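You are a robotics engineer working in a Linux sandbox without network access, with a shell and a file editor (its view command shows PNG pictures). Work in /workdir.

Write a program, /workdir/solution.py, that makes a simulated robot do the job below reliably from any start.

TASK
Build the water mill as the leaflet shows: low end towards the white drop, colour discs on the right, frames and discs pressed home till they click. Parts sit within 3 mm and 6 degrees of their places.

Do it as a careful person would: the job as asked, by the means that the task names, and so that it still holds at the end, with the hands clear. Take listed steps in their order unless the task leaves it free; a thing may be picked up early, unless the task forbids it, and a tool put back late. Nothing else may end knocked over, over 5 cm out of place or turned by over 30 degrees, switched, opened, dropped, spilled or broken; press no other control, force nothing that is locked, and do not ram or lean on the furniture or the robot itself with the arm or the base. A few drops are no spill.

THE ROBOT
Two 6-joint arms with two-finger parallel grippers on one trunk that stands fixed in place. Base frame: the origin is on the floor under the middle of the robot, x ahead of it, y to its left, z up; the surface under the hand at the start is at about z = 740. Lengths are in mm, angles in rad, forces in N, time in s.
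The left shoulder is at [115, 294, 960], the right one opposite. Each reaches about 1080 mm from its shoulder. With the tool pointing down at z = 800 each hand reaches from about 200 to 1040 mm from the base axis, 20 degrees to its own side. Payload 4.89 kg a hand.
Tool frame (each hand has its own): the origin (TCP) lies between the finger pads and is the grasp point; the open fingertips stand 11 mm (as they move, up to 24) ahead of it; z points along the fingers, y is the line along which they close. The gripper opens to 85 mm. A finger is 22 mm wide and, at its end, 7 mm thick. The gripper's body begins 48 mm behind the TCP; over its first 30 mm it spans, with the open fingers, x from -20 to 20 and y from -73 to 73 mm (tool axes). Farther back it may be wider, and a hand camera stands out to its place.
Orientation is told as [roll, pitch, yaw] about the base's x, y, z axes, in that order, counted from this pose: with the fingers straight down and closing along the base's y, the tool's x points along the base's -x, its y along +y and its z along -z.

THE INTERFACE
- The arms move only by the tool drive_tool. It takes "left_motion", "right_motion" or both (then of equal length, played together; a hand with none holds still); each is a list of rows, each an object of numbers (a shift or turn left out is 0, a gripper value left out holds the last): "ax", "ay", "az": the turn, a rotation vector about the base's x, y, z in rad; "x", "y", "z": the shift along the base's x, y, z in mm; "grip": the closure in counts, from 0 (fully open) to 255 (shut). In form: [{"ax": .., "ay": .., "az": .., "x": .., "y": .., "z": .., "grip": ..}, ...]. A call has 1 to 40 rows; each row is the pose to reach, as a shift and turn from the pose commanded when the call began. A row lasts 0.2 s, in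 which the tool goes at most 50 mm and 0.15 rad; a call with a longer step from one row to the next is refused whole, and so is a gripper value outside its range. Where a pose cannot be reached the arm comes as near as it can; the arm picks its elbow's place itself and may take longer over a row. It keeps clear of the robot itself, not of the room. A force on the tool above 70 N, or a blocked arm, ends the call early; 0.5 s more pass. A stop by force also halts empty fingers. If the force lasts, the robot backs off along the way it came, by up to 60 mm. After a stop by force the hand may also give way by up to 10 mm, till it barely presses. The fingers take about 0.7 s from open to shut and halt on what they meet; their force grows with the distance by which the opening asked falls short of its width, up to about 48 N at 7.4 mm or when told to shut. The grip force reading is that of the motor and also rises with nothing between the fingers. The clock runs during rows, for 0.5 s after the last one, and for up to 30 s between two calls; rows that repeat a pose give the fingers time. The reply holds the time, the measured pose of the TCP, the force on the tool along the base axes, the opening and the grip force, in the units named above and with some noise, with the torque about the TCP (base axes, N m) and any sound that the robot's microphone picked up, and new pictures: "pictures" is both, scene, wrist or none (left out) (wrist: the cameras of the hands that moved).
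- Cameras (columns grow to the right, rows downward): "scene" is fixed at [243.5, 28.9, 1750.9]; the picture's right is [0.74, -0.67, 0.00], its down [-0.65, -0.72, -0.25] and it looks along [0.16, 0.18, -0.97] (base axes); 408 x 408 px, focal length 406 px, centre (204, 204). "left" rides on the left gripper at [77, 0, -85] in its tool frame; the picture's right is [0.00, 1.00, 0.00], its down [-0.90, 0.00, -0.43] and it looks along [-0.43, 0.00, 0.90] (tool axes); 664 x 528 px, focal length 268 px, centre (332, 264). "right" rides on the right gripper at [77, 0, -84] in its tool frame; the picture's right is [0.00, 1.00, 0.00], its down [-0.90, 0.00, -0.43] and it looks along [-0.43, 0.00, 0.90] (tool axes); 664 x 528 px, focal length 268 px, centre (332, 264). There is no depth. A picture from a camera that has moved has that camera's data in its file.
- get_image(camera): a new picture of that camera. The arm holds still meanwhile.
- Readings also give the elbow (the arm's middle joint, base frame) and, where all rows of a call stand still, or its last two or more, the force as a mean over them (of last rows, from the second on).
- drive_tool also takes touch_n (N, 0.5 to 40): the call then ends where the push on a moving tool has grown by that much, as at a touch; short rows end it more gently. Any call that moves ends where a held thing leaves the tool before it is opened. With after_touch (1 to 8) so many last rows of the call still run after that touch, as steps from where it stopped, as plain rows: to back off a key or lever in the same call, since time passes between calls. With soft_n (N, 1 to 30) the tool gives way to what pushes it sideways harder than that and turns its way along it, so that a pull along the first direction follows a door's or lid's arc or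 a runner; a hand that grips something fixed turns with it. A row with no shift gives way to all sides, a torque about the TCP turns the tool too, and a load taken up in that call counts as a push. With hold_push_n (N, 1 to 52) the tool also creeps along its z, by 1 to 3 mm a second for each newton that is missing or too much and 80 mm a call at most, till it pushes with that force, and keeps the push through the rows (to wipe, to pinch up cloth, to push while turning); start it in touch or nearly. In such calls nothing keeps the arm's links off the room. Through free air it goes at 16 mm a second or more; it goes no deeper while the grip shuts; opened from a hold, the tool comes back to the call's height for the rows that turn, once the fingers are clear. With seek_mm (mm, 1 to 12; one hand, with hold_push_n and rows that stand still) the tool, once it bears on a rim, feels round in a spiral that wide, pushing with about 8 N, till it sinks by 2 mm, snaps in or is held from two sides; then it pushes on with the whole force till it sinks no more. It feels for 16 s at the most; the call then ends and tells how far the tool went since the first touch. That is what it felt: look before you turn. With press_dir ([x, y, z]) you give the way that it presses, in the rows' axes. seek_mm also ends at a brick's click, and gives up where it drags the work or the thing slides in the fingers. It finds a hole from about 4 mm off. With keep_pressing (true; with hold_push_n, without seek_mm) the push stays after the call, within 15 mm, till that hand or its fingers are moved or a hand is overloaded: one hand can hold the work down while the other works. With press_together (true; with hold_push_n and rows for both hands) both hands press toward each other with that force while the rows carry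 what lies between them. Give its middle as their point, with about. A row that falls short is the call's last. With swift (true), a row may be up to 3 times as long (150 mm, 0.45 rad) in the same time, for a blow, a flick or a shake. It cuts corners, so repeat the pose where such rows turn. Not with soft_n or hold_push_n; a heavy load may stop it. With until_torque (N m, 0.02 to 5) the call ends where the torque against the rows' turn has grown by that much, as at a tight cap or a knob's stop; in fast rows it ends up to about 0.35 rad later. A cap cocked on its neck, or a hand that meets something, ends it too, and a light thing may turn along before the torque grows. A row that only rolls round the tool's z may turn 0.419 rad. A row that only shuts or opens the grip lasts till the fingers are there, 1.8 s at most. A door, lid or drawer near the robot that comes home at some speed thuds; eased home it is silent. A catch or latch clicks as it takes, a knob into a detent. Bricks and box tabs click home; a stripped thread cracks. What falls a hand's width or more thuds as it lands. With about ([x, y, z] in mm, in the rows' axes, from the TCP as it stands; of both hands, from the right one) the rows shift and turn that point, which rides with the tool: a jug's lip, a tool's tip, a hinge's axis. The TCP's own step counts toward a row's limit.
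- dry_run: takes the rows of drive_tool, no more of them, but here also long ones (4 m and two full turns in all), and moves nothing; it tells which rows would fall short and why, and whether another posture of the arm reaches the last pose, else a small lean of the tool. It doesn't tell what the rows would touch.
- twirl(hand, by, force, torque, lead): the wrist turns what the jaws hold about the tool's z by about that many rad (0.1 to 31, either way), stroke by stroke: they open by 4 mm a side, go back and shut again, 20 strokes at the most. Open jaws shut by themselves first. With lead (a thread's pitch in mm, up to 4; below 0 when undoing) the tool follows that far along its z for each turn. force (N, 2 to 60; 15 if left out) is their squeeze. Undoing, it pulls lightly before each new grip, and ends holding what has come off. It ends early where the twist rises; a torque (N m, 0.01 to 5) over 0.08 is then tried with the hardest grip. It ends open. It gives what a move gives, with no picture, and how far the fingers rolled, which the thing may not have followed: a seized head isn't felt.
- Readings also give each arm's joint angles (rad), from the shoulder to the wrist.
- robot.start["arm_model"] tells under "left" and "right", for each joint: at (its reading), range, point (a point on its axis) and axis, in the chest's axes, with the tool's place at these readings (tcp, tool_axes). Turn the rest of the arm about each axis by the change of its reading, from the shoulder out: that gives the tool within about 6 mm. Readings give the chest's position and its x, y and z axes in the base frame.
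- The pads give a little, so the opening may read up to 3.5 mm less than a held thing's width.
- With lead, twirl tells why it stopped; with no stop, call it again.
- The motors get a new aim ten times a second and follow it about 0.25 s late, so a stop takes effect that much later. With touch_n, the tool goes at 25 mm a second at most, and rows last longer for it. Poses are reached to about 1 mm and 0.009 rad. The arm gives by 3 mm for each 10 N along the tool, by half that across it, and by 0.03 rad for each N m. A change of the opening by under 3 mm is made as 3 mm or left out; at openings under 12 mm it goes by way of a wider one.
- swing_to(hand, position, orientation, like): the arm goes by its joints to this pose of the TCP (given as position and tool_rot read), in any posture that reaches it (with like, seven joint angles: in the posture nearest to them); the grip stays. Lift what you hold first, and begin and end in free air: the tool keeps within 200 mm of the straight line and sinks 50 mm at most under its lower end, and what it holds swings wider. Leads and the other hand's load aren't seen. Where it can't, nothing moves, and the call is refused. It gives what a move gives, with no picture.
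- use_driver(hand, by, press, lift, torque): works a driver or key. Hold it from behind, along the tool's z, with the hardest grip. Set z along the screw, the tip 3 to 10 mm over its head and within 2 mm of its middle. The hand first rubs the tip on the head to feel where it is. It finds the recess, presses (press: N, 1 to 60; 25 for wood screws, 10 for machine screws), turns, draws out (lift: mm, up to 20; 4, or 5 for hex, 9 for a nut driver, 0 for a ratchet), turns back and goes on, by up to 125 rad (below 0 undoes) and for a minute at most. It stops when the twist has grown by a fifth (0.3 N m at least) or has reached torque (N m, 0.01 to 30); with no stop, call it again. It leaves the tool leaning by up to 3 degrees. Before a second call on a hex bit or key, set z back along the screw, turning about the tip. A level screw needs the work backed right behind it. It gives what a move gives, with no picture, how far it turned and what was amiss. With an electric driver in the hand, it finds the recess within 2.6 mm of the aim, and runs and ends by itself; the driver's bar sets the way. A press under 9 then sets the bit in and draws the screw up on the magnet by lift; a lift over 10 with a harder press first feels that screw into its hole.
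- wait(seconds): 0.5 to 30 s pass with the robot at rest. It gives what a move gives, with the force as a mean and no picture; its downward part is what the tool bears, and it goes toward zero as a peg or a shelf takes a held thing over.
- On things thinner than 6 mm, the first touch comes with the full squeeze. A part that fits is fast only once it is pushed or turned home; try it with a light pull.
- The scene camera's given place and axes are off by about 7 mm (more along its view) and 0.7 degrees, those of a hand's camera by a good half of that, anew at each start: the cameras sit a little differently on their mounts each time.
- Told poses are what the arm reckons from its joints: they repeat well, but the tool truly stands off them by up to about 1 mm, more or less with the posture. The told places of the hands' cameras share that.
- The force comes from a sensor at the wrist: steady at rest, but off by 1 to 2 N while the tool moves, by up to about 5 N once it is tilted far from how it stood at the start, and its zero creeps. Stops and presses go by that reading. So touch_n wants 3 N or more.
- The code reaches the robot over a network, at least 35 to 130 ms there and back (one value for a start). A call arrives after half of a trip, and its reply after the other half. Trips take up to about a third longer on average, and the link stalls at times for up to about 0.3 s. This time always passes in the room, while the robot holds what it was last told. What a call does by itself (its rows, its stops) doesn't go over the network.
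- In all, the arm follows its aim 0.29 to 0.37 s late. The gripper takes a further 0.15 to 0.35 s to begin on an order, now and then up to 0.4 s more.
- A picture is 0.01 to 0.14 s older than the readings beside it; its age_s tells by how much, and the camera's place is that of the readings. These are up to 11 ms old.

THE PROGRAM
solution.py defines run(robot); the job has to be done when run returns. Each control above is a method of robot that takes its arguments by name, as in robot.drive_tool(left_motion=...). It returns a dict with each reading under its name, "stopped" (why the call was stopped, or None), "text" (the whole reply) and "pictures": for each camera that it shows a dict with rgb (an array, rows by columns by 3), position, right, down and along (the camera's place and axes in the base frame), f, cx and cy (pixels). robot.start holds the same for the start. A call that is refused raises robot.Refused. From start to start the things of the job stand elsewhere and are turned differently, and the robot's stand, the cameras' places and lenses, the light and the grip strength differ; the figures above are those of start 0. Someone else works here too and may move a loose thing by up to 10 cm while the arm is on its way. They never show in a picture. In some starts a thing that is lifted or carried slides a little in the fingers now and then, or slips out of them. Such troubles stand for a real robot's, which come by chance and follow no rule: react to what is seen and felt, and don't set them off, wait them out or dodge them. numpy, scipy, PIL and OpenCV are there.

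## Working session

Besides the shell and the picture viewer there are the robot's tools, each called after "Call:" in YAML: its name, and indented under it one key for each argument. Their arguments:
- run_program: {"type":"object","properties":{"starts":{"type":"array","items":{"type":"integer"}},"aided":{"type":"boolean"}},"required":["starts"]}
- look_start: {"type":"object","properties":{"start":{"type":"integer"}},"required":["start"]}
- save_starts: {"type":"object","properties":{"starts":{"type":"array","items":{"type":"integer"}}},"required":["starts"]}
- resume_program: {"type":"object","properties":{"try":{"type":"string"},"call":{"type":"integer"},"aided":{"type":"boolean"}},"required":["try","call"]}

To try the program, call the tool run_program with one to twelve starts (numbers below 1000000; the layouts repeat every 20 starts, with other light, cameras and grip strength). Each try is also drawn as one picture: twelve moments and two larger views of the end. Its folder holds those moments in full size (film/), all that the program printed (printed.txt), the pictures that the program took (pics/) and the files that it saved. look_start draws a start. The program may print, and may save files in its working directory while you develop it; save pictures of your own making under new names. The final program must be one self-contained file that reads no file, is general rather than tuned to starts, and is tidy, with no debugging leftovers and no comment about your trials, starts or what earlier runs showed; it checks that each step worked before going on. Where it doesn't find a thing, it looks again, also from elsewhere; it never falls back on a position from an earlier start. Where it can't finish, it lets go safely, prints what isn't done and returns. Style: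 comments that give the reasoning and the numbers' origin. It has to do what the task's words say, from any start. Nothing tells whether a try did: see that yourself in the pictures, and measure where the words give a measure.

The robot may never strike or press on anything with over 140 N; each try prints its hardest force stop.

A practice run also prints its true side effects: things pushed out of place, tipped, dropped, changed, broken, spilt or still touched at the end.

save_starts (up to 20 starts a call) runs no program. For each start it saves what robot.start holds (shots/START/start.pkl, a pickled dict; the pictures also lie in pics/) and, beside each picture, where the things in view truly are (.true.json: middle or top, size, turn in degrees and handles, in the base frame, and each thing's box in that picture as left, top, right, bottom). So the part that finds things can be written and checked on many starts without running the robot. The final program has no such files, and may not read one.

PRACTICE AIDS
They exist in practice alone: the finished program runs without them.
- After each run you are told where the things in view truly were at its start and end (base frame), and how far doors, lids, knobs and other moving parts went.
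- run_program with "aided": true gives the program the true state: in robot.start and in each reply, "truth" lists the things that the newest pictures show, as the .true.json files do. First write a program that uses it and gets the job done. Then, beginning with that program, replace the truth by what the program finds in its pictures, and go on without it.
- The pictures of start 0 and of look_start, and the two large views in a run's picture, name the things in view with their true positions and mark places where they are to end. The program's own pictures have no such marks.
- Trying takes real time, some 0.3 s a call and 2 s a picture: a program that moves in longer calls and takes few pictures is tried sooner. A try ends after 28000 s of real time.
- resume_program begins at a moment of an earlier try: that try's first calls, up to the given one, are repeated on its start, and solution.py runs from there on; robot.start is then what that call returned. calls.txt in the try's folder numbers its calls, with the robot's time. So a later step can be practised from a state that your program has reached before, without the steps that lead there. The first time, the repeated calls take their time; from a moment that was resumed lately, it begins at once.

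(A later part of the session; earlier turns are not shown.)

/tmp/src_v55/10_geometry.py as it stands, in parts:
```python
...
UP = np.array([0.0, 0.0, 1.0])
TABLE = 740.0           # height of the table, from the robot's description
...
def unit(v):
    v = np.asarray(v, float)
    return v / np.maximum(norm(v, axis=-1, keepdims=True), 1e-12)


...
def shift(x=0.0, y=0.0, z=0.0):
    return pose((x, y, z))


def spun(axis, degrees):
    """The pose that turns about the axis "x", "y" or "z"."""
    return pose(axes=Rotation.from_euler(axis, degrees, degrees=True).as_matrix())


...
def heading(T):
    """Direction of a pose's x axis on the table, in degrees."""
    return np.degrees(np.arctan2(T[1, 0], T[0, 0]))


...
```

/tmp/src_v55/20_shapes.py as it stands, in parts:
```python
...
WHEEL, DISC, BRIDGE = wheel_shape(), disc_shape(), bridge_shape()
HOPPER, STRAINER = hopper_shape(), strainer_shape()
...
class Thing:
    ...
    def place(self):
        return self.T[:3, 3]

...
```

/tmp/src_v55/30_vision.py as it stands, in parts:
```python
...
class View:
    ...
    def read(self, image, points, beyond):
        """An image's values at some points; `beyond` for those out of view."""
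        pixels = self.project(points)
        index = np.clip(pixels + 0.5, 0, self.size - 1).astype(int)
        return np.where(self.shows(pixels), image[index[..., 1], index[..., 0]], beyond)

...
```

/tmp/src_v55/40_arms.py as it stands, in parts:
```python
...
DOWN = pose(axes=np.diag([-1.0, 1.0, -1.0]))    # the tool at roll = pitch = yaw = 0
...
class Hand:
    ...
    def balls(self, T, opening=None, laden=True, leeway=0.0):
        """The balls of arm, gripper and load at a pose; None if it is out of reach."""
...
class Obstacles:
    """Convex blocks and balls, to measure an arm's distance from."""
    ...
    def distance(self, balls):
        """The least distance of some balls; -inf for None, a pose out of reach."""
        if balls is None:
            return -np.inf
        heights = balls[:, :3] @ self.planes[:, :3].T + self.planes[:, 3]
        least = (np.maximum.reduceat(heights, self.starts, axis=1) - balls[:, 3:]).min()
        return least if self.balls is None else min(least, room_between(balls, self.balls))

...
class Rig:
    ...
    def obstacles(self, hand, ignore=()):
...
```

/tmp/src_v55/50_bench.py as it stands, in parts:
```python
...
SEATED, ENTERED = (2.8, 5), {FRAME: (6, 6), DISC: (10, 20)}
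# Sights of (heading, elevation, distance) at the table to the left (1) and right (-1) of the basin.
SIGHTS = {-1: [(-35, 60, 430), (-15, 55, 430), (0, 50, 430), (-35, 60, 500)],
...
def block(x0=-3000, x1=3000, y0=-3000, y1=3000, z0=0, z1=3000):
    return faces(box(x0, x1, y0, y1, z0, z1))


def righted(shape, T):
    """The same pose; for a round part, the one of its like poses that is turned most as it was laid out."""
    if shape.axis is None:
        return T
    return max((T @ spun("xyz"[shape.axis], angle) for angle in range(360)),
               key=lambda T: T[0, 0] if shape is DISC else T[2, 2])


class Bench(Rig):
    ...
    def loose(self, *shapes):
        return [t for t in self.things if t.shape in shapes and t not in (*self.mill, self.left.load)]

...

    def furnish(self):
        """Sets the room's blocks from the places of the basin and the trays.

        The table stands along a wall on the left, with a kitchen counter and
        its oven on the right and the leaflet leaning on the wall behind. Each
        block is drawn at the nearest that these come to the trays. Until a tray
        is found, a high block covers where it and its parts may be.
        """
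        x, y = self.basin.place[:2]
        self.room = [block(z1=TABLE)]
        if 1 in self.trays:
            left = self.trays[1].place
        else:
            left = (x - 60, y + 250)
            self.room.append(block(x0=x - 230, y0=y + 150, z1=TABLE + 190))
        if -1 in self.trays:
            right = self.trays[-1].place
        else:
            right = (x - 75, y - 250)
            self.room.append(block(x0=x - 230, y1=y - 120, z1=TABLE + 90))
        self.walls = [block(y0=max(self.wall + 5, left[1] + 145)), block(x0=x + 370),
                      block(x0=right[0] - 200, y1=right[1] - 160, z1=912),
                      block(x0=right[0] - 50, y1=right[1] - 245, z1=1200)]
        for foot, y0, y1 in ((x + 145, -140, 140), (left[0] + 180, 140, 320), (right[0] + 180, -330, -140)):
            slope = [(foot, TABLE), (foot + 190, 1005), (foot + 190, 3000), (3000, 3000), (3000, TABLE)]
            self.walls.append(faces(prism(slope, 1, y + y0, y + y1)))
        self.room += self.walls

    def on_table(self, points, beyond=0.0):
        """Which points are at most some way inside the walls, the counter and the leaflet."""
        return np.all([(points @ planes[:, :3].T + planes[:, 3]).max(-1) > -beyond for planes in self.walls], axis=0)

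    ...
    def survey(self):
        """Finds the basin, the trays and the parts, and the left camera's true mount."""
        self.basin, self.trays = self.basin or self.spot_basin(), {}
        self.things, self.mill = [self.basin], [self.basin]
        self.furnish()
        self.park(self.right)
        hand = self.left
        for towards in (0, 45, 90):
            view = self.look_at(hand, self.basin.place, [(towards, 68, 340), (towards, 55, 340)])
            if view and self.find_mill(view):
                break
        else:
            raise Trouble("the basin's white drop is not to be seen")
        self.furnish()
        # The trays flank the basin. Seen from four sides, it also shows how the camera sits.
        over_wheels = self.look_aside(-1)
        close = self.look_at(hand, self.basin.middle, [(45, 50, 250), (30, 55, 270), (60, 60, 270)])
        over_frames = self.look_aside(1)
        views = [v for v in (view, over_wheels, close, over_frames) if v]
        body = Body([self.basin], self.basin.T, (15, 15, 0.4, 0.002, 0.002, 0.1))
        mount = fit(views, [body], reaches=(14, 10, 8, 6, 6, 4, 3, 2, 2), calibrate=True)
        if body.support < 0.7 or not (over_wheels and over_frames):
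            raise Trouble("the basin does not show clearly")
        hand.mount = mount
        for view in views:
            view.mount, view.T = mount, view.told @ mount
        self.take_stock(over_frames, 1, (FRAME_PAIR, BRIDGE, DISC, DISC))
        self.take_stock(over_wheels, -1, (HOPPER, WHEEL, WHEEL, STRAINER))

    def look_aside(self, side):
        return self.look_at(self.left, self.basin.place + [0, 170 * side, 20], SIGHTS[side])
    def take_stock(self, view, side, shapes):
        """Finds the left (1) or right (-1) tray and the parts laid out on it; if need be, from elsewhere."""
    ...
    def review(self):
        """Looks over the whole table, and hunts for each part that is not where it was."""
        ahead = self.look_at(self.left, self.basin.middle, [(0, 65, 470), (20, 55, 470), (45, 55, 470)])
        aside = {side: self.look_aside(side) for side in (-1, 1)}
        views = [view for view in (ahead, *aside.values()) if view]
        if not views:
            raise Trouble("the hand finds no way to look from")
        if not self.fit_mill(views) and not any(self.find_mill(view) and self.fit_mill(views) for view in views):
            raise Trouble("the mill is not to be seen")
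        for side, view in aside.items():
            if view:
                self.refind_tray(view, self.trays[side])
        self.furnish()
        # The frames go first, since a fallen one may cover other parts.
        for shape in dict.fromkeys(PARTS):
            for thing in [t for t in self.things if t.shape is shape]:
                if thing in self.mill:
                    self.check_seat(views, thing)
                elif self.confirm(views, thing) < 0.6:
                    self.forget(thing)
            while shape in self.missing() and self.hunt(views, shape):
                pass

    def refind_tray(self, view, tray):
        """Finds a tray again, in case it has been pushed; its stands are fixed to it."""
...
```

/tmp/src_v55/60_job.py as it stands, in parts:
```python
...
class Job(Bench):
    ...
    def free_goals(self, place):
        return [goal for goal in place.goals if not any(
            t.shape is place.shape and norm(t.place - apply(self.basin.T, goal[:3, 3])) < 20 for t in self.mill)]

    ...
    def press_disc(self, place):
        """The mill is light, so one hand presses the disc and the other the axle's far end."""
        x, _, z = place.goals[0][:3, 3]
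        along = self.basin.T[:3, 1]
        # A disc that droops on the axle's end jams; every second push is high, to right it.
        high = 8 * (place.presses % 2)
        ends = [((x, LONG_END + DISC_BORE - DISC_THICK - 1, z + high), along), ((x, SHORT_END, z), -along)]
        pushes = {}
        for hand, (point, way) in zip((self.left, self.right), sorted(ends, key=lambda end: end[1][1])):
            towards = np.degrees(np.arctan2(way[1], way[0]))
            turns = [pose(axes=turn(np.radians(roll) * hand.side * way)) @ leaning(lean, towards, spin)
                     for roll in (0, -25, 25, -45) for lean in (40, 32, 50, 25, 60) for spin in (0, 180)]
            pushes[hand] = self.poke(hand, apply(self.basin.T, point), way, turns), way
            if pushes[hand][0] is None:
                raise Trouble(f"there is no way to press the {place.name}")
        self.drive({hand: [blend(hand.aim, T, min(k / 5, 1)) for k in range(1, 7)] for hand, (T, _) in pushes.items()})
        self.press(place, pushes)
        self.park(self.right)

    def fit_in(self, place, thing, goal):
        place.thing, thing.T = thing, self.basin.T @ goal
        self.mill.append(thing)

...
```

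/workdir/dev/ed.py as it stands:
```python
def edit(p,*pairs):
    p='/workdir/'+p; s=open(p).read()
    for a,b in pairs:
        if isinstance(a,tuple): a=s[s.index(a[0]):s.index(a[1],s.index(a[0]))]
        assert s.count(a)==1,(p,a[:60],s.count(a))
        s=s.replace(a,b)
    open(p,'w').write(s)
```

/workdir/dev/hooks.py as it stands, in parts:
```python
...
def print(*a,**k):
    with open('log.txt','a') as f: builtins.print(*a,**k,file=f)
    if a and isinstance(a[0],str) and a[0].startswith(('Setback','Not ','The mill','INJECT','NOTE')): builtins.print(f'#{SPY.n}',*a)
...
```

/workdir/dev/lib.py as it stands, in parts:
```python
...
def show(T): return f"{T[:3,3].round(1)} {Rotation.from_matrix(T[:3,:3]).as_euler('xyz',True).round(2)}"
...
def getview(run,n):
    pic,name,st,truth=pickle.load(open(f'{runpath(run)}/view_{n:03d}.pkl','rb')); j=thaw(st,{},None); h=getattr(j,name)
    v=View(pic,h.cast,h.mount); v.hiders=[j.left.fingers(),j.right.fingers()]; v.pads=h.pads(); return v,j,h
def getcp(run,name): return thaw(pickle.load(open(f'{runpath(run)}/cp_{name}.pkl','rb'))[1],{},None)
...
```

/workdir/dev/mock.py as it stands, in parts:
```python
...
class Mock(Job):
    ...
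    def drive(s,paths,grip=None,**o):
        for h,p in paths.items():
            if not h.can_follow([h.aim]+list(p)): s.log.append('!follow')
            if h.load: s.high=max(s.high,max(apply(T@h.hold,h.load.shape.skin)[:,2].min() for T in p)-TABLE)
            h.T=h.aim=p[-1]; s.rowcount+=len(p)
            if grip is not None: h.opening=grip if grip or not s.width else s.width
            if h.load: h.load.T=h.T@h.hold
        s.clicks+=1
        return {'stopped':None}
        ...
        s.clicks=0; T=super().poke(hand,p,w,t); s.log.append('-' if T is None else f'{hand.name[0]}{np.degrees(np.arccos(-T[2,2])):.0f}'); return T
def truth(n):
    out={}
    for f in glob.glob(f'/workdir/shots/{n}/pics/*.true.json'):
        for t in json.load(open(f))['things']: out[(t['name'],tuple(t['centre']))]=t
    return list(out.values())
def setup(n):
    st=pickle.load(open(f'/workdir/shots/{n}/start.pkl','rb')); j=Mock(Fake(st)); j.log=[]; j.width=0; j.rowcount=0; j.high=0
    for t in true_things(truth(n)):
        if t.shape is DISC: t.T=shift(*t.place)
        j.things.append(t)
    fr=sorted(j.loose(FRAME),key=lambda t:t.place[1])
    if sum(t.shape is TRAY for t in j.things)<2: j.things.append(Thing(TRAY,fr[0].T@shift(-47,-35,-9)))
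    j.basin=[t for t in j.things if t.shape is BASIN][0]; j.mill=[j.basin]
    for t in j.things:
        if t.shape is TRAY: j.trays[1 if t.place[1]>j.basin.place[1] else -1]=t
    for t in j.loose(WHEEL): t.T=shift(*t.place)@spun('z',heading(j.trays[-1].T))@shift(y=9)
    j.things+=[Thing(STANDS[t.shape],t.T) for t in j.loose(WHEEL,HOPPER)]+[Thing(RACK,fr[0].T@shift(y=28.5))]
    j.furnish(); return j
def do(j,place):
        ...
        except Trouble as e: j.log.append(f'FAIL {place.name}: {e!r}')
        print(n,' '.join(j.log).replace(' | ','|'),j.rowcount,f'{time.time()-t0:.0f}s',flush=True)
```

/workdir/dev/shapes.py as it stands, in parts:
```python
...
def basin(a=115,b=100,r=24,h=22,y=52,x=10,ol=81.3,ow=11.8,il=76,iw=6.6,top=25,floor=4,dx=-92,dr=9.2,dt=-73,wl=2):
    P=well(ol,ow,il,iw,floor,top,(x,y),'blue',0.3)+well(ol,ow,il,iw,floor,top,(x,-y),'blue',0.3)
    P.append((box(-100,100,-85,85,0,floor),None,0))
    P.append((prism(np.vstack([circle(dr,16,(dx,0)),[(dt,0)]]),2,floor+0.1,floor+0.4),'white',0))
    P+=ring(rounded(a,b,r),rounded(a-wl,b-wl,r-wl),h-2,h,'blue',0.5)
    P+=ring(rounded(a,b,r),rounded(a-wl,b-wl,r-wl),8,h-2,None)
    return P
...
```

```bash
cd /workdir && cat > /tmp/a.py <<'E'
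exec(open('dev/mock.py').read().split("if __name__")[0])
import os
EDGE=[250,400,400,400,350,300,550,250,250,300,400,400,300,400,500,450,350,200,300,200]
def find_leaflet(views,front,y):
    # foot lines: x at y, heading
    xs,hs=np.meshgrid(np.arange(front+400,front+600,3),np.radians(np.arange(-14,15,2.)),indexing='ij'); xs,hs=xs.ravel(),hs.ravel()
    s=np.arange(-100,101,5.)
    foot=np.stack([xs[:,None]-np.sin(hs)[:,None]*s,y+np.cos(hs)[:,None]*s,np.full((len(xs),len(s)),TABLE)],-1)
    ahead=np.stack([np.cos(hs),np.sin(hs),0*hs],-1)[:,None]
    slope=0.59*ahead+0.81*UP
    tot=0
    for v in views:
        im=cv2.GaussianBlur(v.image,(0,0),1.0); blue=im[...,2]/(im.sum(2)+1)
        ok=1-np.maximum.reduce([v.masks[c] for c in ('hiding','blue','wood')])
        blue=np.where(ok>0,blue,np.nan)
        d=np.mean([v.read(blue,foot+k*slope,np.nan)-v.read(blue,foot-k*ahead,np.nan) for k in (4,8,12)],axis=0)
        tot=tot+np.nan_to_num(np.clip(d,-0.03,0.03)).mean(1)
    k=tot.argmax(); far=np.abs(xs-xs[k])>25
    return xs[k],np.degrees(hs[k]),tot[k],tot[far].max()
res={}
for d in sorted(glob.glob('runs/0[34]*')):
    fs=sorted(glob.glob(d+'/view_*.pkl'))
    if len(fs)<4 or int(fs[0][-7:-4])>8: continue
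    run=d[5:8]+'_'+d.split('start')[1]; n=int(d.split('start')[1])%20
    try: vs=[getview(run,int(f[-7:-4])) for f in fs[:4]]; j=getcp(run,sorted(glob.glob(d+'/cp_*.pkl'))[0][-7:-4])
    except Exception as e: continue
    views=[v for v,_,_ in vs]
    for v in views: v.mount=j.left.mount; v.T=v.told@v.mount
    front=max(t.place[0] for t in (j.basin,*j.trays.values()))-272
    x,h,s,s2=find_leaflet(views,front,j.basin.place[1])
    res.setdefault(n,[]).append(f'{x-EDGE[n]:.0f}/{h:.0f}({s*1000:.0f},{s2*1000:.0f})')
for n in sorted(res):
    tr={t['name']:t for t in truth(n)}; l=tr.get('water mill leaflet'); t=''
    if l:
        h=np.radians(l['yaw']+90); fx,fy=np.array(l['centre'][:2])-96.5*np.array([np.cos(h),np.sin(h)]); t=f"true {fx-np.tan(h)*(tr['mill basin']['centre'][1]-fy)-EDGE[n]:.0f}/{l['yaw']+90:.0f}"
    print(n,t,' '.join(res[n]))
E
python3 /tmp/a.py
```

```text
0 true 477/-2 482/-2(61,12) 479/-2(71,15) 482/-2(69,13)
1  481/-2(48,11) 482/-4(49,12) 485/-4(49,11)
2  490/2(56,12) 491/0(59,12) 489/0(54,12)
3  448/0(55,11) 446/2(50,13)
4  472/4(66,16) 476/4(61,14) 476/4(61,14)
5 true 470/0 472/0(62,13) 476/0(57,12)
6  460/-4(61,17) 458/-4(61,18) 458/-2(57,14)
7 true 476/0 479/0(72,14) 480/0(65,14)
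8 true 453/2 457/4(55,12) 459/2(59,13)
9 true 466/-4 468/-4(63,18) 471/-4(54,12)
10  456/4(55,14) 458/4(55,14)
11  470/-2(51,13) 468/-2(62,13) 468/-2(61,16)
12 true 456/-10 456/-10(67,16) 461/-10(62,16)
13  415/10(54,17) 411/12(55,17)
14  417/12(67,13) 418/12(65,14)
15  450/0(56,11) 446/0(70,15)
16  443/0(65,11) 444/0(62,11)
17 true 435/6 436/6(67,14) 440/6(71,15)
18 true 458/-11 461/-10(58,14) 461/-10(68,19)
19 true 430/10 434/10(66,17) 434/10(65,15)
```

```bash
cd /workdir && cat > /tmp/e.py <<'E'
exec(open('dev/ed.py').read())
edit('src/50_bench.py',
('''def righted(shape, T):''','''def sheet(x, y, towards=0.0):
    """The plane of a leaflet whose foot passes through a place; it leans back towards a heading."""
    normal = spun("z", towards)[:3, :3] @ np.cross(SHEET_SLOPE, (0, 1, 0))
    return np.r_[normal, -normal @ (x, y, TABLE)]


def righted(shape, T):'''),
('''# Sights of (heading''','''SHEET_SLOPE = unit((193, 0, 265))       # up the leaflet
# Sights of (heading'''),
(('    def furnish(self):','    def on_table('),'''    def furnish(self, leaflet_plane=()):
        """Sets the room's blocks from the places of the basin and the trays.

        The table stands along a wall on the left, with a kitchen counter and its oven on the right and
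        the leaflet at the back. Basin and trays stand in a row, 267 mm apart and 215 mm behind the
        table's edge, each give or take 55 mm in x and 21 mm in y. The blocks are drawn at the nearest
        that this allows. Until a tray is found, a high block covers where it and its parts may be.
        """
        x, y = self.basin.place[:2]
        row = np.array([(x, y)] + [tray.place[:2] - (0, 267 * side) for side, tray in self.trays.items()])
        edge, left, right = row[:, 0].max() - 270, row[:, 1].max() - 21, row[:, 1].min() + 21
        self.walls = [block(y0=max(self.wall + 5, left + 440)), block(x0=edge + 695),
                      block(x0=edge + 50, y1=right - 447, z1=912), block(x0=edge + 225, y1=right - 516, z1=1180)]
        # The leaflet, 420 mm wide, is at least 25 mm behind what stands in front of it.
        for side, y0, y1, depth in ((0, -140, 140, 140), (1, 140, 330, 180), (-1, -330, -140, 180)):
            foot = (self.trays[side].place[0] if side in self.trays else x - 70 * abs(side)) + depth
            self.walls.append(np.vstack([block(y0=y + y0, y1=y + y1), sheet(foot, y), *leaflet_plane]))
        unknown = {1: block(x0=x - 230, y0=y + 150, z1=TABLE + 190), -1: block(x0=x - 230, y1=y - 120, z1=TABLE + 90)}
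        self.room = [block(z1=TABLE), *self.walls] + [unknown[side] for side in unknown if side not in self.trays]

    def find_leaflet(self, views):
        """A list with the leaflet's plane, moved 12 mm nearer for safety; an empty one if it does not show.

        Its foot is the line behind the basin at which the table's beige changes to the paper's bluer white.
        """
        x, y = self.basin.place[:2]
        lines = list(itertools.product(x + np.arange(130, 380, 3), np.arange(-14, 15, 1.5)))
        feet = np.array([shift(at, y, TABLE) @ spun("z", towards) for at, towards in lines])
        strip = np.array([(0, along, 0) for along in range(-100, 101, 5)])
        paper, table = (np.vstack([strip + k * way for k in (4, 8, 12)]) @ feet[:, :3, :3].transpose(0, 2, 1)
                        + feet[:, None, :3, 3] for way in (SHEET_SLOPE, np.array([-1, 0, 0])))
        contrast = 0
        for view in views:
            image = cv2.GaussianBlur(view.image, (0, 0), 1)
            other = view.masks["hiding"] + view.masks["blue"] + view.masks["wood"]
            blue = np.where(other > 0, np.nan, image[..., 2] / (image.sum(2) + 1))
            change = np.clip(view.read(blue, paper, np.nan) - view.read(blue, table, np.nan), -0.03, 0.03)
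            contrast = contrast + np.nan_to_num(change).mean(1) / len(views)
        at, towards = lines[contrast.argmax()]
        return [sheet(at - 12, y, towards)] if contrast.max() > 0.007 else []     # other lines give 0.004

'''),
('''        self.take_stock(over_wheels, -1, (HOPPER, WHEEL, WHEEL, STRAINER))
''','''        self.take_stock(over_wheels, -1, (HOPPER, WHEEL, WHEEL, STRAINER))
        self.furnish(self.find_leaflet(views))
'''),
('''                self.refind_tray(view, self.trays[side])
        self.furnish()
''','''                self.refind_tray(view, self.trays[side])
'''))
edit('src/60_job.py',("for lean in (40, 32, 50, 25, 60) for spin","for lean in (40, 32, 25, 20, 50) for spin"))
edit('dev/mock.py',("    j.furnish(); return j","""    j.furnish([sheet(EDGE[n]+LEAF[n][0]-12,j.basin.place[1],LEAF[n][1])]); j.n=n; j.least={}; return j"""),
("def truth(n):","""EDGE=[250,400,400,400,350,300,550,250,250,300,400,400,300,400,500,450,350,200,300,200]
OY=[-561,-561,-361,-361,-561,-561,-511,-511,-561,-561,-561,-361,-511,-361,-361,-411,-511,-461,-561,-561]
LEAF=[(482,-2),(482,-3),(490,1),(447,1),(475,4),(474,0),(459,-3),(480,0),(458,3),(470,-4),(457,4),(469,-2),(458,-10),(413,11),(417,12),(448,0),(443,0),(438,6),(461,-10),(434,10)]
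def true_room(n):
    e,oy=EDGE[n],OY[n]
    return {'wall':block(y0=oy+1162),'back':block(x0=e+700),'counter':block(x0=e+85,y1=oy+271,z1=910),'oven':block(x0=e+262,y1=oy+203,z1=1175),'handle':block(x0=e+227,y1=oy+180,z0=1138,z1=1158)}
def truth(n):"""),
("            h.T=h.aim=p[-1];","""            for T in p:
                b=h.balls(T,laden=False,leeway=0.3)
                for k,pl in true_room(s.n).items(): s.least[k]=min(s.least.get(k,999),Obstacles([pl]).distance(b))
            h.T=h.aim=p[-1];"""),
("f'{time.time()-t0:.0f}s',flush","f'{time.time()-t0:.0f}s',' '.join(f'{k[:2]}{v:.0f}' for k,v in j.least.items()),flush"))
E
python3 /tmp/e.py; cat > /tmp/a.py <<'E'
exec(open('dev/mock.py').read().split("if __name__")[0])
res={}
for d in sorted(glob.glob('runs/0[34]*')):
    fs=sorted(glob.glob(d+'/view_*.pkl'))
    if len(fs)<4 or int(fs[0][-7:-4])>8: continue
    run=d[5:8]+'_'+d.split('start')[1]; n=int(d.split('start')[1])%20
    try: vs=[getview(run,int(f[-7:-4])) for f in fs[:4]]; j=getcp(run,sorted(glob.glob(d+'/cp_*.pkl'))[0][-7:-4])
    except Exception as e: continue
    views=[v for v,_,_ in vs]
    for v in views: v.mount=j.left.mount; v.T=v.told@v.mount
    t0=time.time(); p=j.find_leaflet(views); dt=time.time()-t0; j.furnish(p)
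    if p: p=p[0]; x=-(p[3]+p[1]*j.basin.place[1]+p[2]*TABLE)/p[0]; s=f'{x+12-EDGE[n]-LEAF[n][0]:.0f}/{np.degrees(np.arctan2(-p[1],-p[0]))-LEAF[n][1]:.0f}'
    else: s='none'
    w=j.walls; lim=lambda b,ax,sg:[-sg*q[3] for q in b if q[ax]*sg>0.99][0]
    res.setdefault(n,[]).append(s+f" (wall {OY[n]+1162-lim(w[0],1,-1):.0f} cy {lim(w[2],1,1)-OY[n]-271:.0f} x {EDGE[n]+700-lim(w[1],0,-1):.0f})")
for n in sorted(res): print(n,' '.join(res[n]))
print(dt,p)
E
python3 /tmp/a.py;  bash dev/mockall.sh
```

```text
0 -0/0 (wall 11 cy 20 x 11) -1/0 (wall 10 cy 19 x 14) -1/0 (wall 10 cy 19 x 14)
1 -2/-0 (wall 26 cy 12 x 51) -1/-2 (wall 27 cy 11 x 50) 5/-0 (wall 26 cy 11 x 50)
2 -1/0 (wall 17 cy 8 x 54) -0/0 (wall 17 cy 13 x 53) 1/0 (wall 17 cy 7 x 52)
3 0/0 (wall 14 cy 22 x 21) 0/2 (wall 13 cy 23 x 17)
4 -2/0 (wall 12 cy -3 x 36) 3/0 (wall 1 cy -3 x 35) 2/0 (wall 10 cy -2 x 35)
5 0/1 (wall 18 cy 16 x 15) 1/-0 (wall 17 cy 14 x 14)
6 -0/-0 (wall 35 cy 3 x 24) -0/-0 (wall 34 cy 4 x 23) 1/-0 (wall 31 cy -0 x 23)
7 -2/-0 (wall 5 cy 21 x 35) 2/-0 (wall 5 cy 27 x 34)
8 2/-0 (wall 16 cy 2 x 9) 2/-0 (wall 34 cy 6 x 7)
9 0/0 (wall 18 cy 16 x 49) 0/0 (wall 15 cy 16 x 49)
10 1/0 (wall 23 cy 6 x 70) 0/-2 (wall 22 cy 9 x 71)
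11 1/0 (wall 26 cy 11 x 17) -3/-2 (wall 26 cy 12 x 19) -3/0 (wall 25 cy 10 x 16)
12 0/0 (wall 16 cy 13 x 16) 5/0 (wall 10 cy 11 x 14)
13 1/1 (wall 13 cy 23 x 36) 0/-1 (wall 15 cy 22 x 37)
14 -1/-0 (wall 18 cy 5 x 40) -0/-0 (wall 17 cy 6 x 39)
15 4/1 (wall 30 cy 14 x 37) -0/1 (wall 31 cy 8 x 38)
16 0/1 (wall 27 cy 15 x 59) 0/-0 (wall 25 cy 13 x 64)
17 0/1 (wall 19 cy 17 x 57) 1/1 (wall 18 cy 19 x 56)
18 2/-1 (wall 16 cy 27 x 38) 2/0 (wall 16 cy 25 x 38)
19 1/-0 (wall 30 cy 12 x 65) 2/-0 (wall 31 cy 12 x 62)
0.14949774742126465 [ -0.8083094    0.00705401   0.58871568 180.18080362]
0 | g0 h75 l0|g0 h75 l0|g0 h183|g0 h203|g0 h163 l40 r32|g0 h218 l40 r25|g0 h202|g0 h244|g2 h298|v3 894 8s wa7 ba289 co25 ov42 ha49
1 | g0 h140 l0|g0 h125 l0|g0 h183|g0 h188|g5 h52 l32 r40|g3 h127 l40 r40|g0 h202|g0 h244|g6 h298|v3 976 8s wa17 ba356 co11 ov45 ha52
2 | g0 h75 l0|g0 h75 l0|g0 h183|g0 h203|g0 h163 l40 r32|g0 h218 l40 r20|g0 h202|g0 h244|g0 h298|v3 911 9s wa52 ba346 co19 ov45 ha42
3 | g0 h75 l0|g0 h75 l0|g0 h183|g0 h203|g1 h163 l40 r32|g0 h218 l40 r32|g0 h202|g0 h244|g6 h298|v3 912 10s wa58 ba307 co17 ov36 ha36
4 | g0 h75 l0|g0 h75 l0|g0 h183|g0 h203|g3 h187 l40 r32|g0 h218 l40 r40|g0 h217|g0 h244|g2 h298|v3 886 8s wa25 ba341 co30 ov27 ha31
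5 | g0 h75 l0|g0 h75 l0|g0 h183|g0 h203|g1 h188 l40 r32|g0 h218 l40 r32|g0 h217|g0 h244|g6 h298|v3 904 8s wa28 ba294 co28 ov40 ha43
6 | g0 h75 l0|g0 h75 l0|g0 h113|g5 h212|g0 h143 l32 r32|g0 h218 l32 r40|g0 h202|g0 h244|g6 h298|v3 908 9s wa57 ba355 co24 ov36 ha38
7 | g0 h75 l0|g0 h75 l0|g0 h163|g0 h188|g0 h163 l40 r32|g6 h218 l40 r25|g0 h217|g0 h244|g0 h298|v3 903 8s wa27 ba351 co23 ov42 ha40
8 | g0 h75 l0|g0 h75 l0|g0 h183|g0 h203|g51 h209 l40 r32|g1 h218 l40 r32|g0 h202|g0 h244|g6 h298|v3 926 9s wa42 ba314 co28 ov28 ha37
9 | g0 h75 l0|g0 h75 l0|g0 h163|g1 h204|g0 h163 l40 r32|g0 h218 l40 r25|g0 h202|g0 h244|g2 h298|v3 894 9s wa25 ba361 co27 ov47 ha54
10 | g0 h75 l0|g0 h75 l0|g0 h163|g1 h204|g0 h163 l40 r32|g0 h218 l40 r32|g0 h202|g0 h244|g2 h298|v3 892 8s wa9 ba389 co34 ov42 ha54
11 | g0 h75 l0|g0 h75 l0|g0 h183|g0 h203|g0 h162 l40 r32|g0 h218 l40 r20|g0 h217|g0 h244|g2 h298|v3 917 9s wa62 ba308 co22 ov41 ha34
12 | g0 h75 l0|g0 h75 l0|g0 h163|g0 h188|g0 h143 l40 r32|g0 h218 l40 r25|g0 h217|g0 h244|g0 h298|v3 901 8s wa35 ba334 co22 ov36 ha38
13 | g0 h75 l0|g0 h75 l0|g0 h163|g0 h188|g0 h163 l40 r20|g0 h218 l40 r35|g0 h202|g0 h244|g0 h298|v3 901 8s wa59 ba343 co48 ov41 ha41
14 | g0 h75 l0|g0 h75 l0|g0 h163|g0 h188|g0 h143 l40 r32|g0 h218 l40 r46|g0 h217|g0 h244|g0 h298|v3 924 11s wa49 ba361 co24 ov36 ha40
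15 | g0 h75 l0|g0 h75 l0|g0 h163|g0 h188|g0 h188 l40 r25|g0 h218 l40 r35|g0 h202|g0 h244|g0 h298|v3 897 10s wa51 ba344 co33 ov41 ha47
16 | g0 h75 l0|g0 h75 l0|g0 h183|g0 h203|g1 h188 l40 r32|g0 h218 l40 r25|g0 h202|g0 h244|g2 h298|v3 909 8s wa37 ba348 co29 ov46 ha52
17 | g0 h75 l0|g0 h75 l0|g0 h183|g0 h203|g80 h180 l40 r32|g4 h218 l40 r32|g0 h217|g0 h244|g2 h298|v3 915 13s wa66 ba294 co39 ov34 ha51
18 | g0 h75 l0|g0 h75 l0|g0 h163|g0 h188|g0 h143 l40 r32|g0 h218 l40 r25|g0 h217|g0 h244|g0 h298|v3 907 10s wa20 ba354 co22 ov54 ha62
19 | g0 h75 l0|g0 h75 l0|g0 h183|g0 h203|g0 h163 l20 r32|g6 h218 l40 r25|g0 h202|g0 h244|g6 h298|v3 911 8s wa44 ba321 co16 ov48 ha50
```

```bash
cd /workdir && cat > /tmp/e.py <<'E'
exec(open('dev/ed.py').read())
edit('src/50_bench.py',("55 mm in x and 21 mm in y","55 mm in x and 25 mm in y"),("row[:, 1].max() - 21, row[:, 1].min() + 21","row[:, 1].max() - 25, row[:, 1].min() + 25"))
edit('src/60_job.py',("for lean in (40, 32, 25, 20, 50) for spin","for lean in (40, 32, 50, 25, 20) for spin"))
E
python3 /tmp/e.py; cat > /tmp/a.py <<'E'
exec(open('dev/mock.py').read().split("if __name__")[0])
rng=np.random.default_rng(int(sys.argv[1]))
for n in range(int(sys.argv[1]),20,2):
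    out=[]
    for k in range(4):
        j=setup(n); j.left.T=j.left.aim=shift(290,380,1120)@DOWN; j.right.T=j.right.aim=shift(290,-380,1120)@DOWN
        if k:
            keep=[t.T for t in j.trays.values()]
            for t in j.trays.values(): t.T=shift(*rng.uniform(-10,10,2))@t.T
            j.furnish([sheet(EDGE[n]+LEAF[n][0]-12,j.basin.place[1],LEAF[n][1])])
            for t,T in zip(j.trays.values(),keep): t.T=T
            j.basin.T=shift(*rng.uniform(-6,6,2))@j.basin.T@spun('z',rng.uniform(-3,3))
        def poke(hand,p,w,t,j=j):
            T=Mock.poke(j,hand,p,w,t)
            if T is not None:
                b=hand.balls(T,0,leeway=.2); b=b[norm(b[:,:3]-T[:3,3],axis=1)>22]; j.log[-1]+=f':{j.obstacles(hand).distance(b):.0f}'
            return T
        j.poke=poke
        try:
            for place in j.places[:6]:
                t=j.loose(place.shape)[0]; j.fit_in(place,t,j.free_goals(place)[0])
                if place.shape is DISC: j.press_disc(place)
        except Trouble as e: j.log.append('FAIL')
        out.append(' '.join(j.log))
    print(n,' | '.join(out),flush=True)
E
python3 /tmp/a.py 0 > /tmp/o0.txt & python3 /tmp/a.py 1 > /tmp/o1.txt; wait; sort -n /tmp/o0.txt /tmp/o1.txt
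```

```text
0 h0 h0 h0 h0 h0 l40:21 r32:17 h0 l40:21 r25:14 | h0 h0 h0 h0 h0 l40:21 r32:18 h0 l40:21 r32:10 | h0 h0 h0 h0 h0 l40:21 r32:18 h0 l40:21 r32:15 | h0 h0 h0 h0 h0 l40:21 r32:18 h0 l40:21 r25:14
1 h0 h0 h0 h0 h0 l32:18 r40:9 h0 l40:22 r40:21 | h0 h0 h0 h0 h0 l32:18 r40:12 h0 l40:22 r40:21 | h0 h0 h0 h0 h0 l32:18 r40:12 h0 l40:22 r40:21 | h0 h0 h0 h0 h0 l32:18 r40:11 h0 l40:22 r40:21
2 h0 h0 h0 h0 h0 l40:21 r32:9 h0 l40:21 r40:18 | h0 h0 h0 h0 h0 l40:21 r25:14 h0 l40:21 r40:14 | h0 h0 h0 h0 h0 l40:21 r32:13 h0 l40:21 r20:11 | h0 h0 h0 h0 h0 l40:21 r25:14 h0 l40:21 r40:18
3 h0 h0 h0 h0 h0 l40:21 r32:15 h0 l40:21 r32:4 | h0 h0 h0 h0 h0 l40:21 r32:14 h0 l40:21 r25:14 | h0 h0 h0 h0 h0 l40:21 r32:16 h0 l40:21 r25:14 | h0 h0 h0 h0 h0 l40:21 r32:17 h0 l40:21 r32:10
4 h0 h0 h0 h0 h0 l40:21 r32:16 h0 l40:21 r32:18 | h0 h0 h0 h0 h0 l40:21 r32:12 h0 l40:21 r40:21 | h0 h0 h0 h0 h0 l40:21 r32:11 h0 l40:21 r32:18 | h0 h0 h0 h0 h0 l32:17 r32:11 h0 l32:17 r32:18
5 h0 h0 h0 h0 h0 l40:21 r32:18 h0 l40:18 r32:18 | h0 h0 h0 h0 h0 l32:17 r32:18 h0 l32:17 r32:18 | h0 h0 h0 h0 h0 l40:21 r32:15 h0 l40:21 r32:18 | h0 h0 h0 h0 h0 l40:21 r32:11 h0 l40:21 r32:18
6 h0 h0 h0 h0 h0 l32:17 r32:18 h0 l32:17 r40:17 | h0 h0 h0 h0 h0 l32:17 r32:18 h0 l32:17 r40:22 | h0 h0 h0 h0 h0 l32:17 r32:18 h0 l32:17 r32:18 | h0 h0 h0 h0 h0 l32:17 r32:18 h0 l32:17 r40:20
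7 h0 h0 h0 h0 h0 l40:21 r32:12 h0 l40:21 r25:5 | h0 h0 h0 h0 h0 l40:21 r25:14 h0 l40:21 r35:14 | h0 h0 h0 h0 h0 l40:21 r25:14 h0 l40:21 r20:11 | h0 h0 h0 h0 h0 l40:21 r25:14 h0 l40:21 r20:11
8 h0 h0 h0 h0 h0 l40:21 r32:18 h0 l32:17 r32:18 | h0 h0 h0 h0 h0 l25:13 r32:18 h0 l40:19 r32:18 | h0 h0 h0 h0 h0 l32:17 r40:5 h0 l40:21 r32:18 | h0 h0 h0 h0 h0 l40:21 r32:18 h0 l40:18 r32:18
9 h0 h0 h0 h0 h0 l40:21 r32:18 h0 l40:21 r25:14 | h0 h0 h0 h0 h0 l40:21 r32:18 h0 l40:21 r25:14 | h0 h0 h0 h0 h0 l40:21 r32:18 h0 l40:21 r25:14 | h0 h0 h0 h0 h0 l40:21 r32:18 h0 l40:21 r25:14
10 h0 h0 h0 h0 h0 l40:21 r32:18 h0 l40:21 r32:18 | h0 h0 h0 h0 h0 l40:21 r32:18 h0 l40:21 r32:18 | h0 h0 h0 h0 h0 l40:21 r32:18 h0 l40:21 r32:18 | h0 h0 h0 h0 h0 l40:21 r32:18 h0 l40:21 r32:18
11 h0 h0 h0 h0 h0 l40:21 r32:11 h0 l40:21 r20:11 | h0 h0 h0 h0 h0 l40:21 r32:11 h0 l40:21 r40:18 | h0 h0 h0 h0 h0 l40:21 r32:11 h0 l40:21 r20:11 | h0 h0 h0 h0 h0 l40:21 r32:11 h0 l40:21 r20:11
12 h0 h0 h0 h0 h0 l40:21 r32:18 h0 l40:21 r25:14 | h0 h0 h0 h0 h0 l40:21 r32:18 h0 l40:21 r25:14 | h0 h0 h0 h0 h0 l40:21 r32:18 h0 l40:21 r25:14 | h0 h0 h0 h0 h0 l40:21 r32:16 h0 l40:21 r32:18
13 h0 h0 h0 h0 h0 l40:21 - FAIL | h0 h0 h0 h0 h0 l40:21 r20:11 h0 l40:21 r32:11 | h0 h0 h0 h0 h0 l40:21 r20:11 h0 l40:21 r32:11 | h0 h0 h0 h0 h0 l40:21 r20:11 h0 l40:21 r35:10
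14 h0 h0 h0 h0 h0 l40:21 r32:18 h0 l40:21 r40:18 | h0 h0 h0 h0 h0 l40:21 r32:18 h0 l40:21 r46:10 | h0 h0 h0 h0 h0 l40:21 r32:18 h0 l40:21 r46:10 | h0 h0 h0 h0 h0 l40:21 r32:8 h0 l40:21 r40:16
15 h0 h0 h0 h0 h0 l40:21 r25:14 h0 l40:21 r35:14 | h0 h0 h0 h0 h0 l40:21 r25:14 h0 l40:21 r35:14 | h0 h0 h0 h0 h0 l40:21 r25:14 h0 l40:21 r35:14 | h0 h0 h0 h0 h0 l40:21 r25:13 h0 l40:21 r35:14
16 h0 h0 h0 h0 h0 l40:21 r25:14 h0 l40:18 r25:11 | h0 h0 h0 h0 h0 l40:21 r25:14 h0 l40:21 r25:10 | h0 h0 h0 h0 h0 l40:21 r32:18 h0 l40:21 r25:14 | h0 h0 h0 h0 h0 l40:21 r32:18 h0 l32:17 r25:14
17 h0 h0 h0 h0 h0 l40:21 r32:11 h0 l40:21 r32:11 | h0 h0 h0 h0 h0 l40:21 r32:11 h0 l40:21 r32:11 | h0 h0 h0 h0 h0 l40:21 r20:8 h0 l40:21 r35:14 | h0 h0 h0 h0 h0 l40:21 r32:11 h0 l40:21 r48:11
18 h0 h0 h0 h0 h0 l32:17 r32:18 h0 l32:17 r25:14 | h0 h0 h0 h0 h0 l32:17 r32:18 h0 l32:17 r25:14 | h0 h0 h0 h0 h0 l40:21 r32:18 h0 l40:21 r25:14 | h0 h0 h0 h0 h0 l40:17 r32:18 h0 l32:17 r25:14
19 h0 h0 h0 h0 h0 l20:9 r32:14 h0 l40:21 r25:10 | h0 h0 h0 h0 h0 l25:13 r32:15 h0 l40:21 r25:13 | h0 h0 h0 h0 h0 l20:9 r32:16 h0 l40:21 r20:11 | h0 h0 h0 h0 h0 l25:13 r32:12 h0 l40:21 r25:14
```

```bash
cd /workdir && ls && wc -l src/*.py && cat /tmp/a.py && cat dev/mockall.sh
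```

```text
all.txt
dev
m.png
m1.png
pics
runs
shots
solution.py
src
start0
   120 src/10_geometry.py
   248 src/20_shapes.py
   459 src/30_vision.py
   411 src/40_arms.py
   451 src/50_bench.py
   153 src/55_grips.py
   445 src/60_job.py
  2287 total
exec(open('dev/mock.py').read().split("if __name__")[0])
rng=np.random.default_rng(int(sys.argv[1]))
for n in range(int(sys.argv[1]),20,2):
    out=[]
    for k in range(4):
        j=setup(n); j.left.T=j.left.aim=shift(290,380,1120)@DOWN; j.right.T=j.right.aim=shift(290,-380,1120)@DOWN
        if k:
            keep=[t.T for t in j.trays.values()]
            for t in j.trays.values(): t.T=shift(*rng.uniform(-10,10,2))@t.T
            j.furnish([sheet(EDGE[n]+LEAF[n][0]-12,j.basin.place[1],LEAF[n][1])])
            for t,T in zip(j.trays.values(),keep): t.T=T
            j.basin.T=shift(*rng.uniform(-6,6,2))@j.basin.T@spun('z',rng.uniform(-3,3))
        def poke(hand,p,w,t,j=j):
            T=Mock.poke(j,hand,p,w,t)
            if T is not None:
                b=hand.balls(T,0,leeway=.2); b=b[norm(b[:,:3]-T[:3,3],axis=1)>22]; j.log[-1]+=f':{j.obstacles(hand).distance(b):.0f}'
            return T
        j.poke=poke
        try:
            for place in j.places[:6]:
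                t=j.loose(place.shape)[0]; j.fit_in(place,t,j.free_goals(place)[0])
                if place.shape is DISC: j.press_disc(place)
        except Trouble as e: j.log.append('FAIL')
        out.append(' '.join(j.log))
    print(n,' | '.join(out),flush=True)
cd /workdir; (python3 dev/mock.py 0 1 2 3 4 5 6 7 8 9 > /tmp/m1.txt 2>&1 &  python3 dev/mock.py 10 11 12 13 14 15 16 17 18 19 > /tmp/m2.txt 2>&1; wait); cat /tmp/m1.txt /tmp/m2.txt
```

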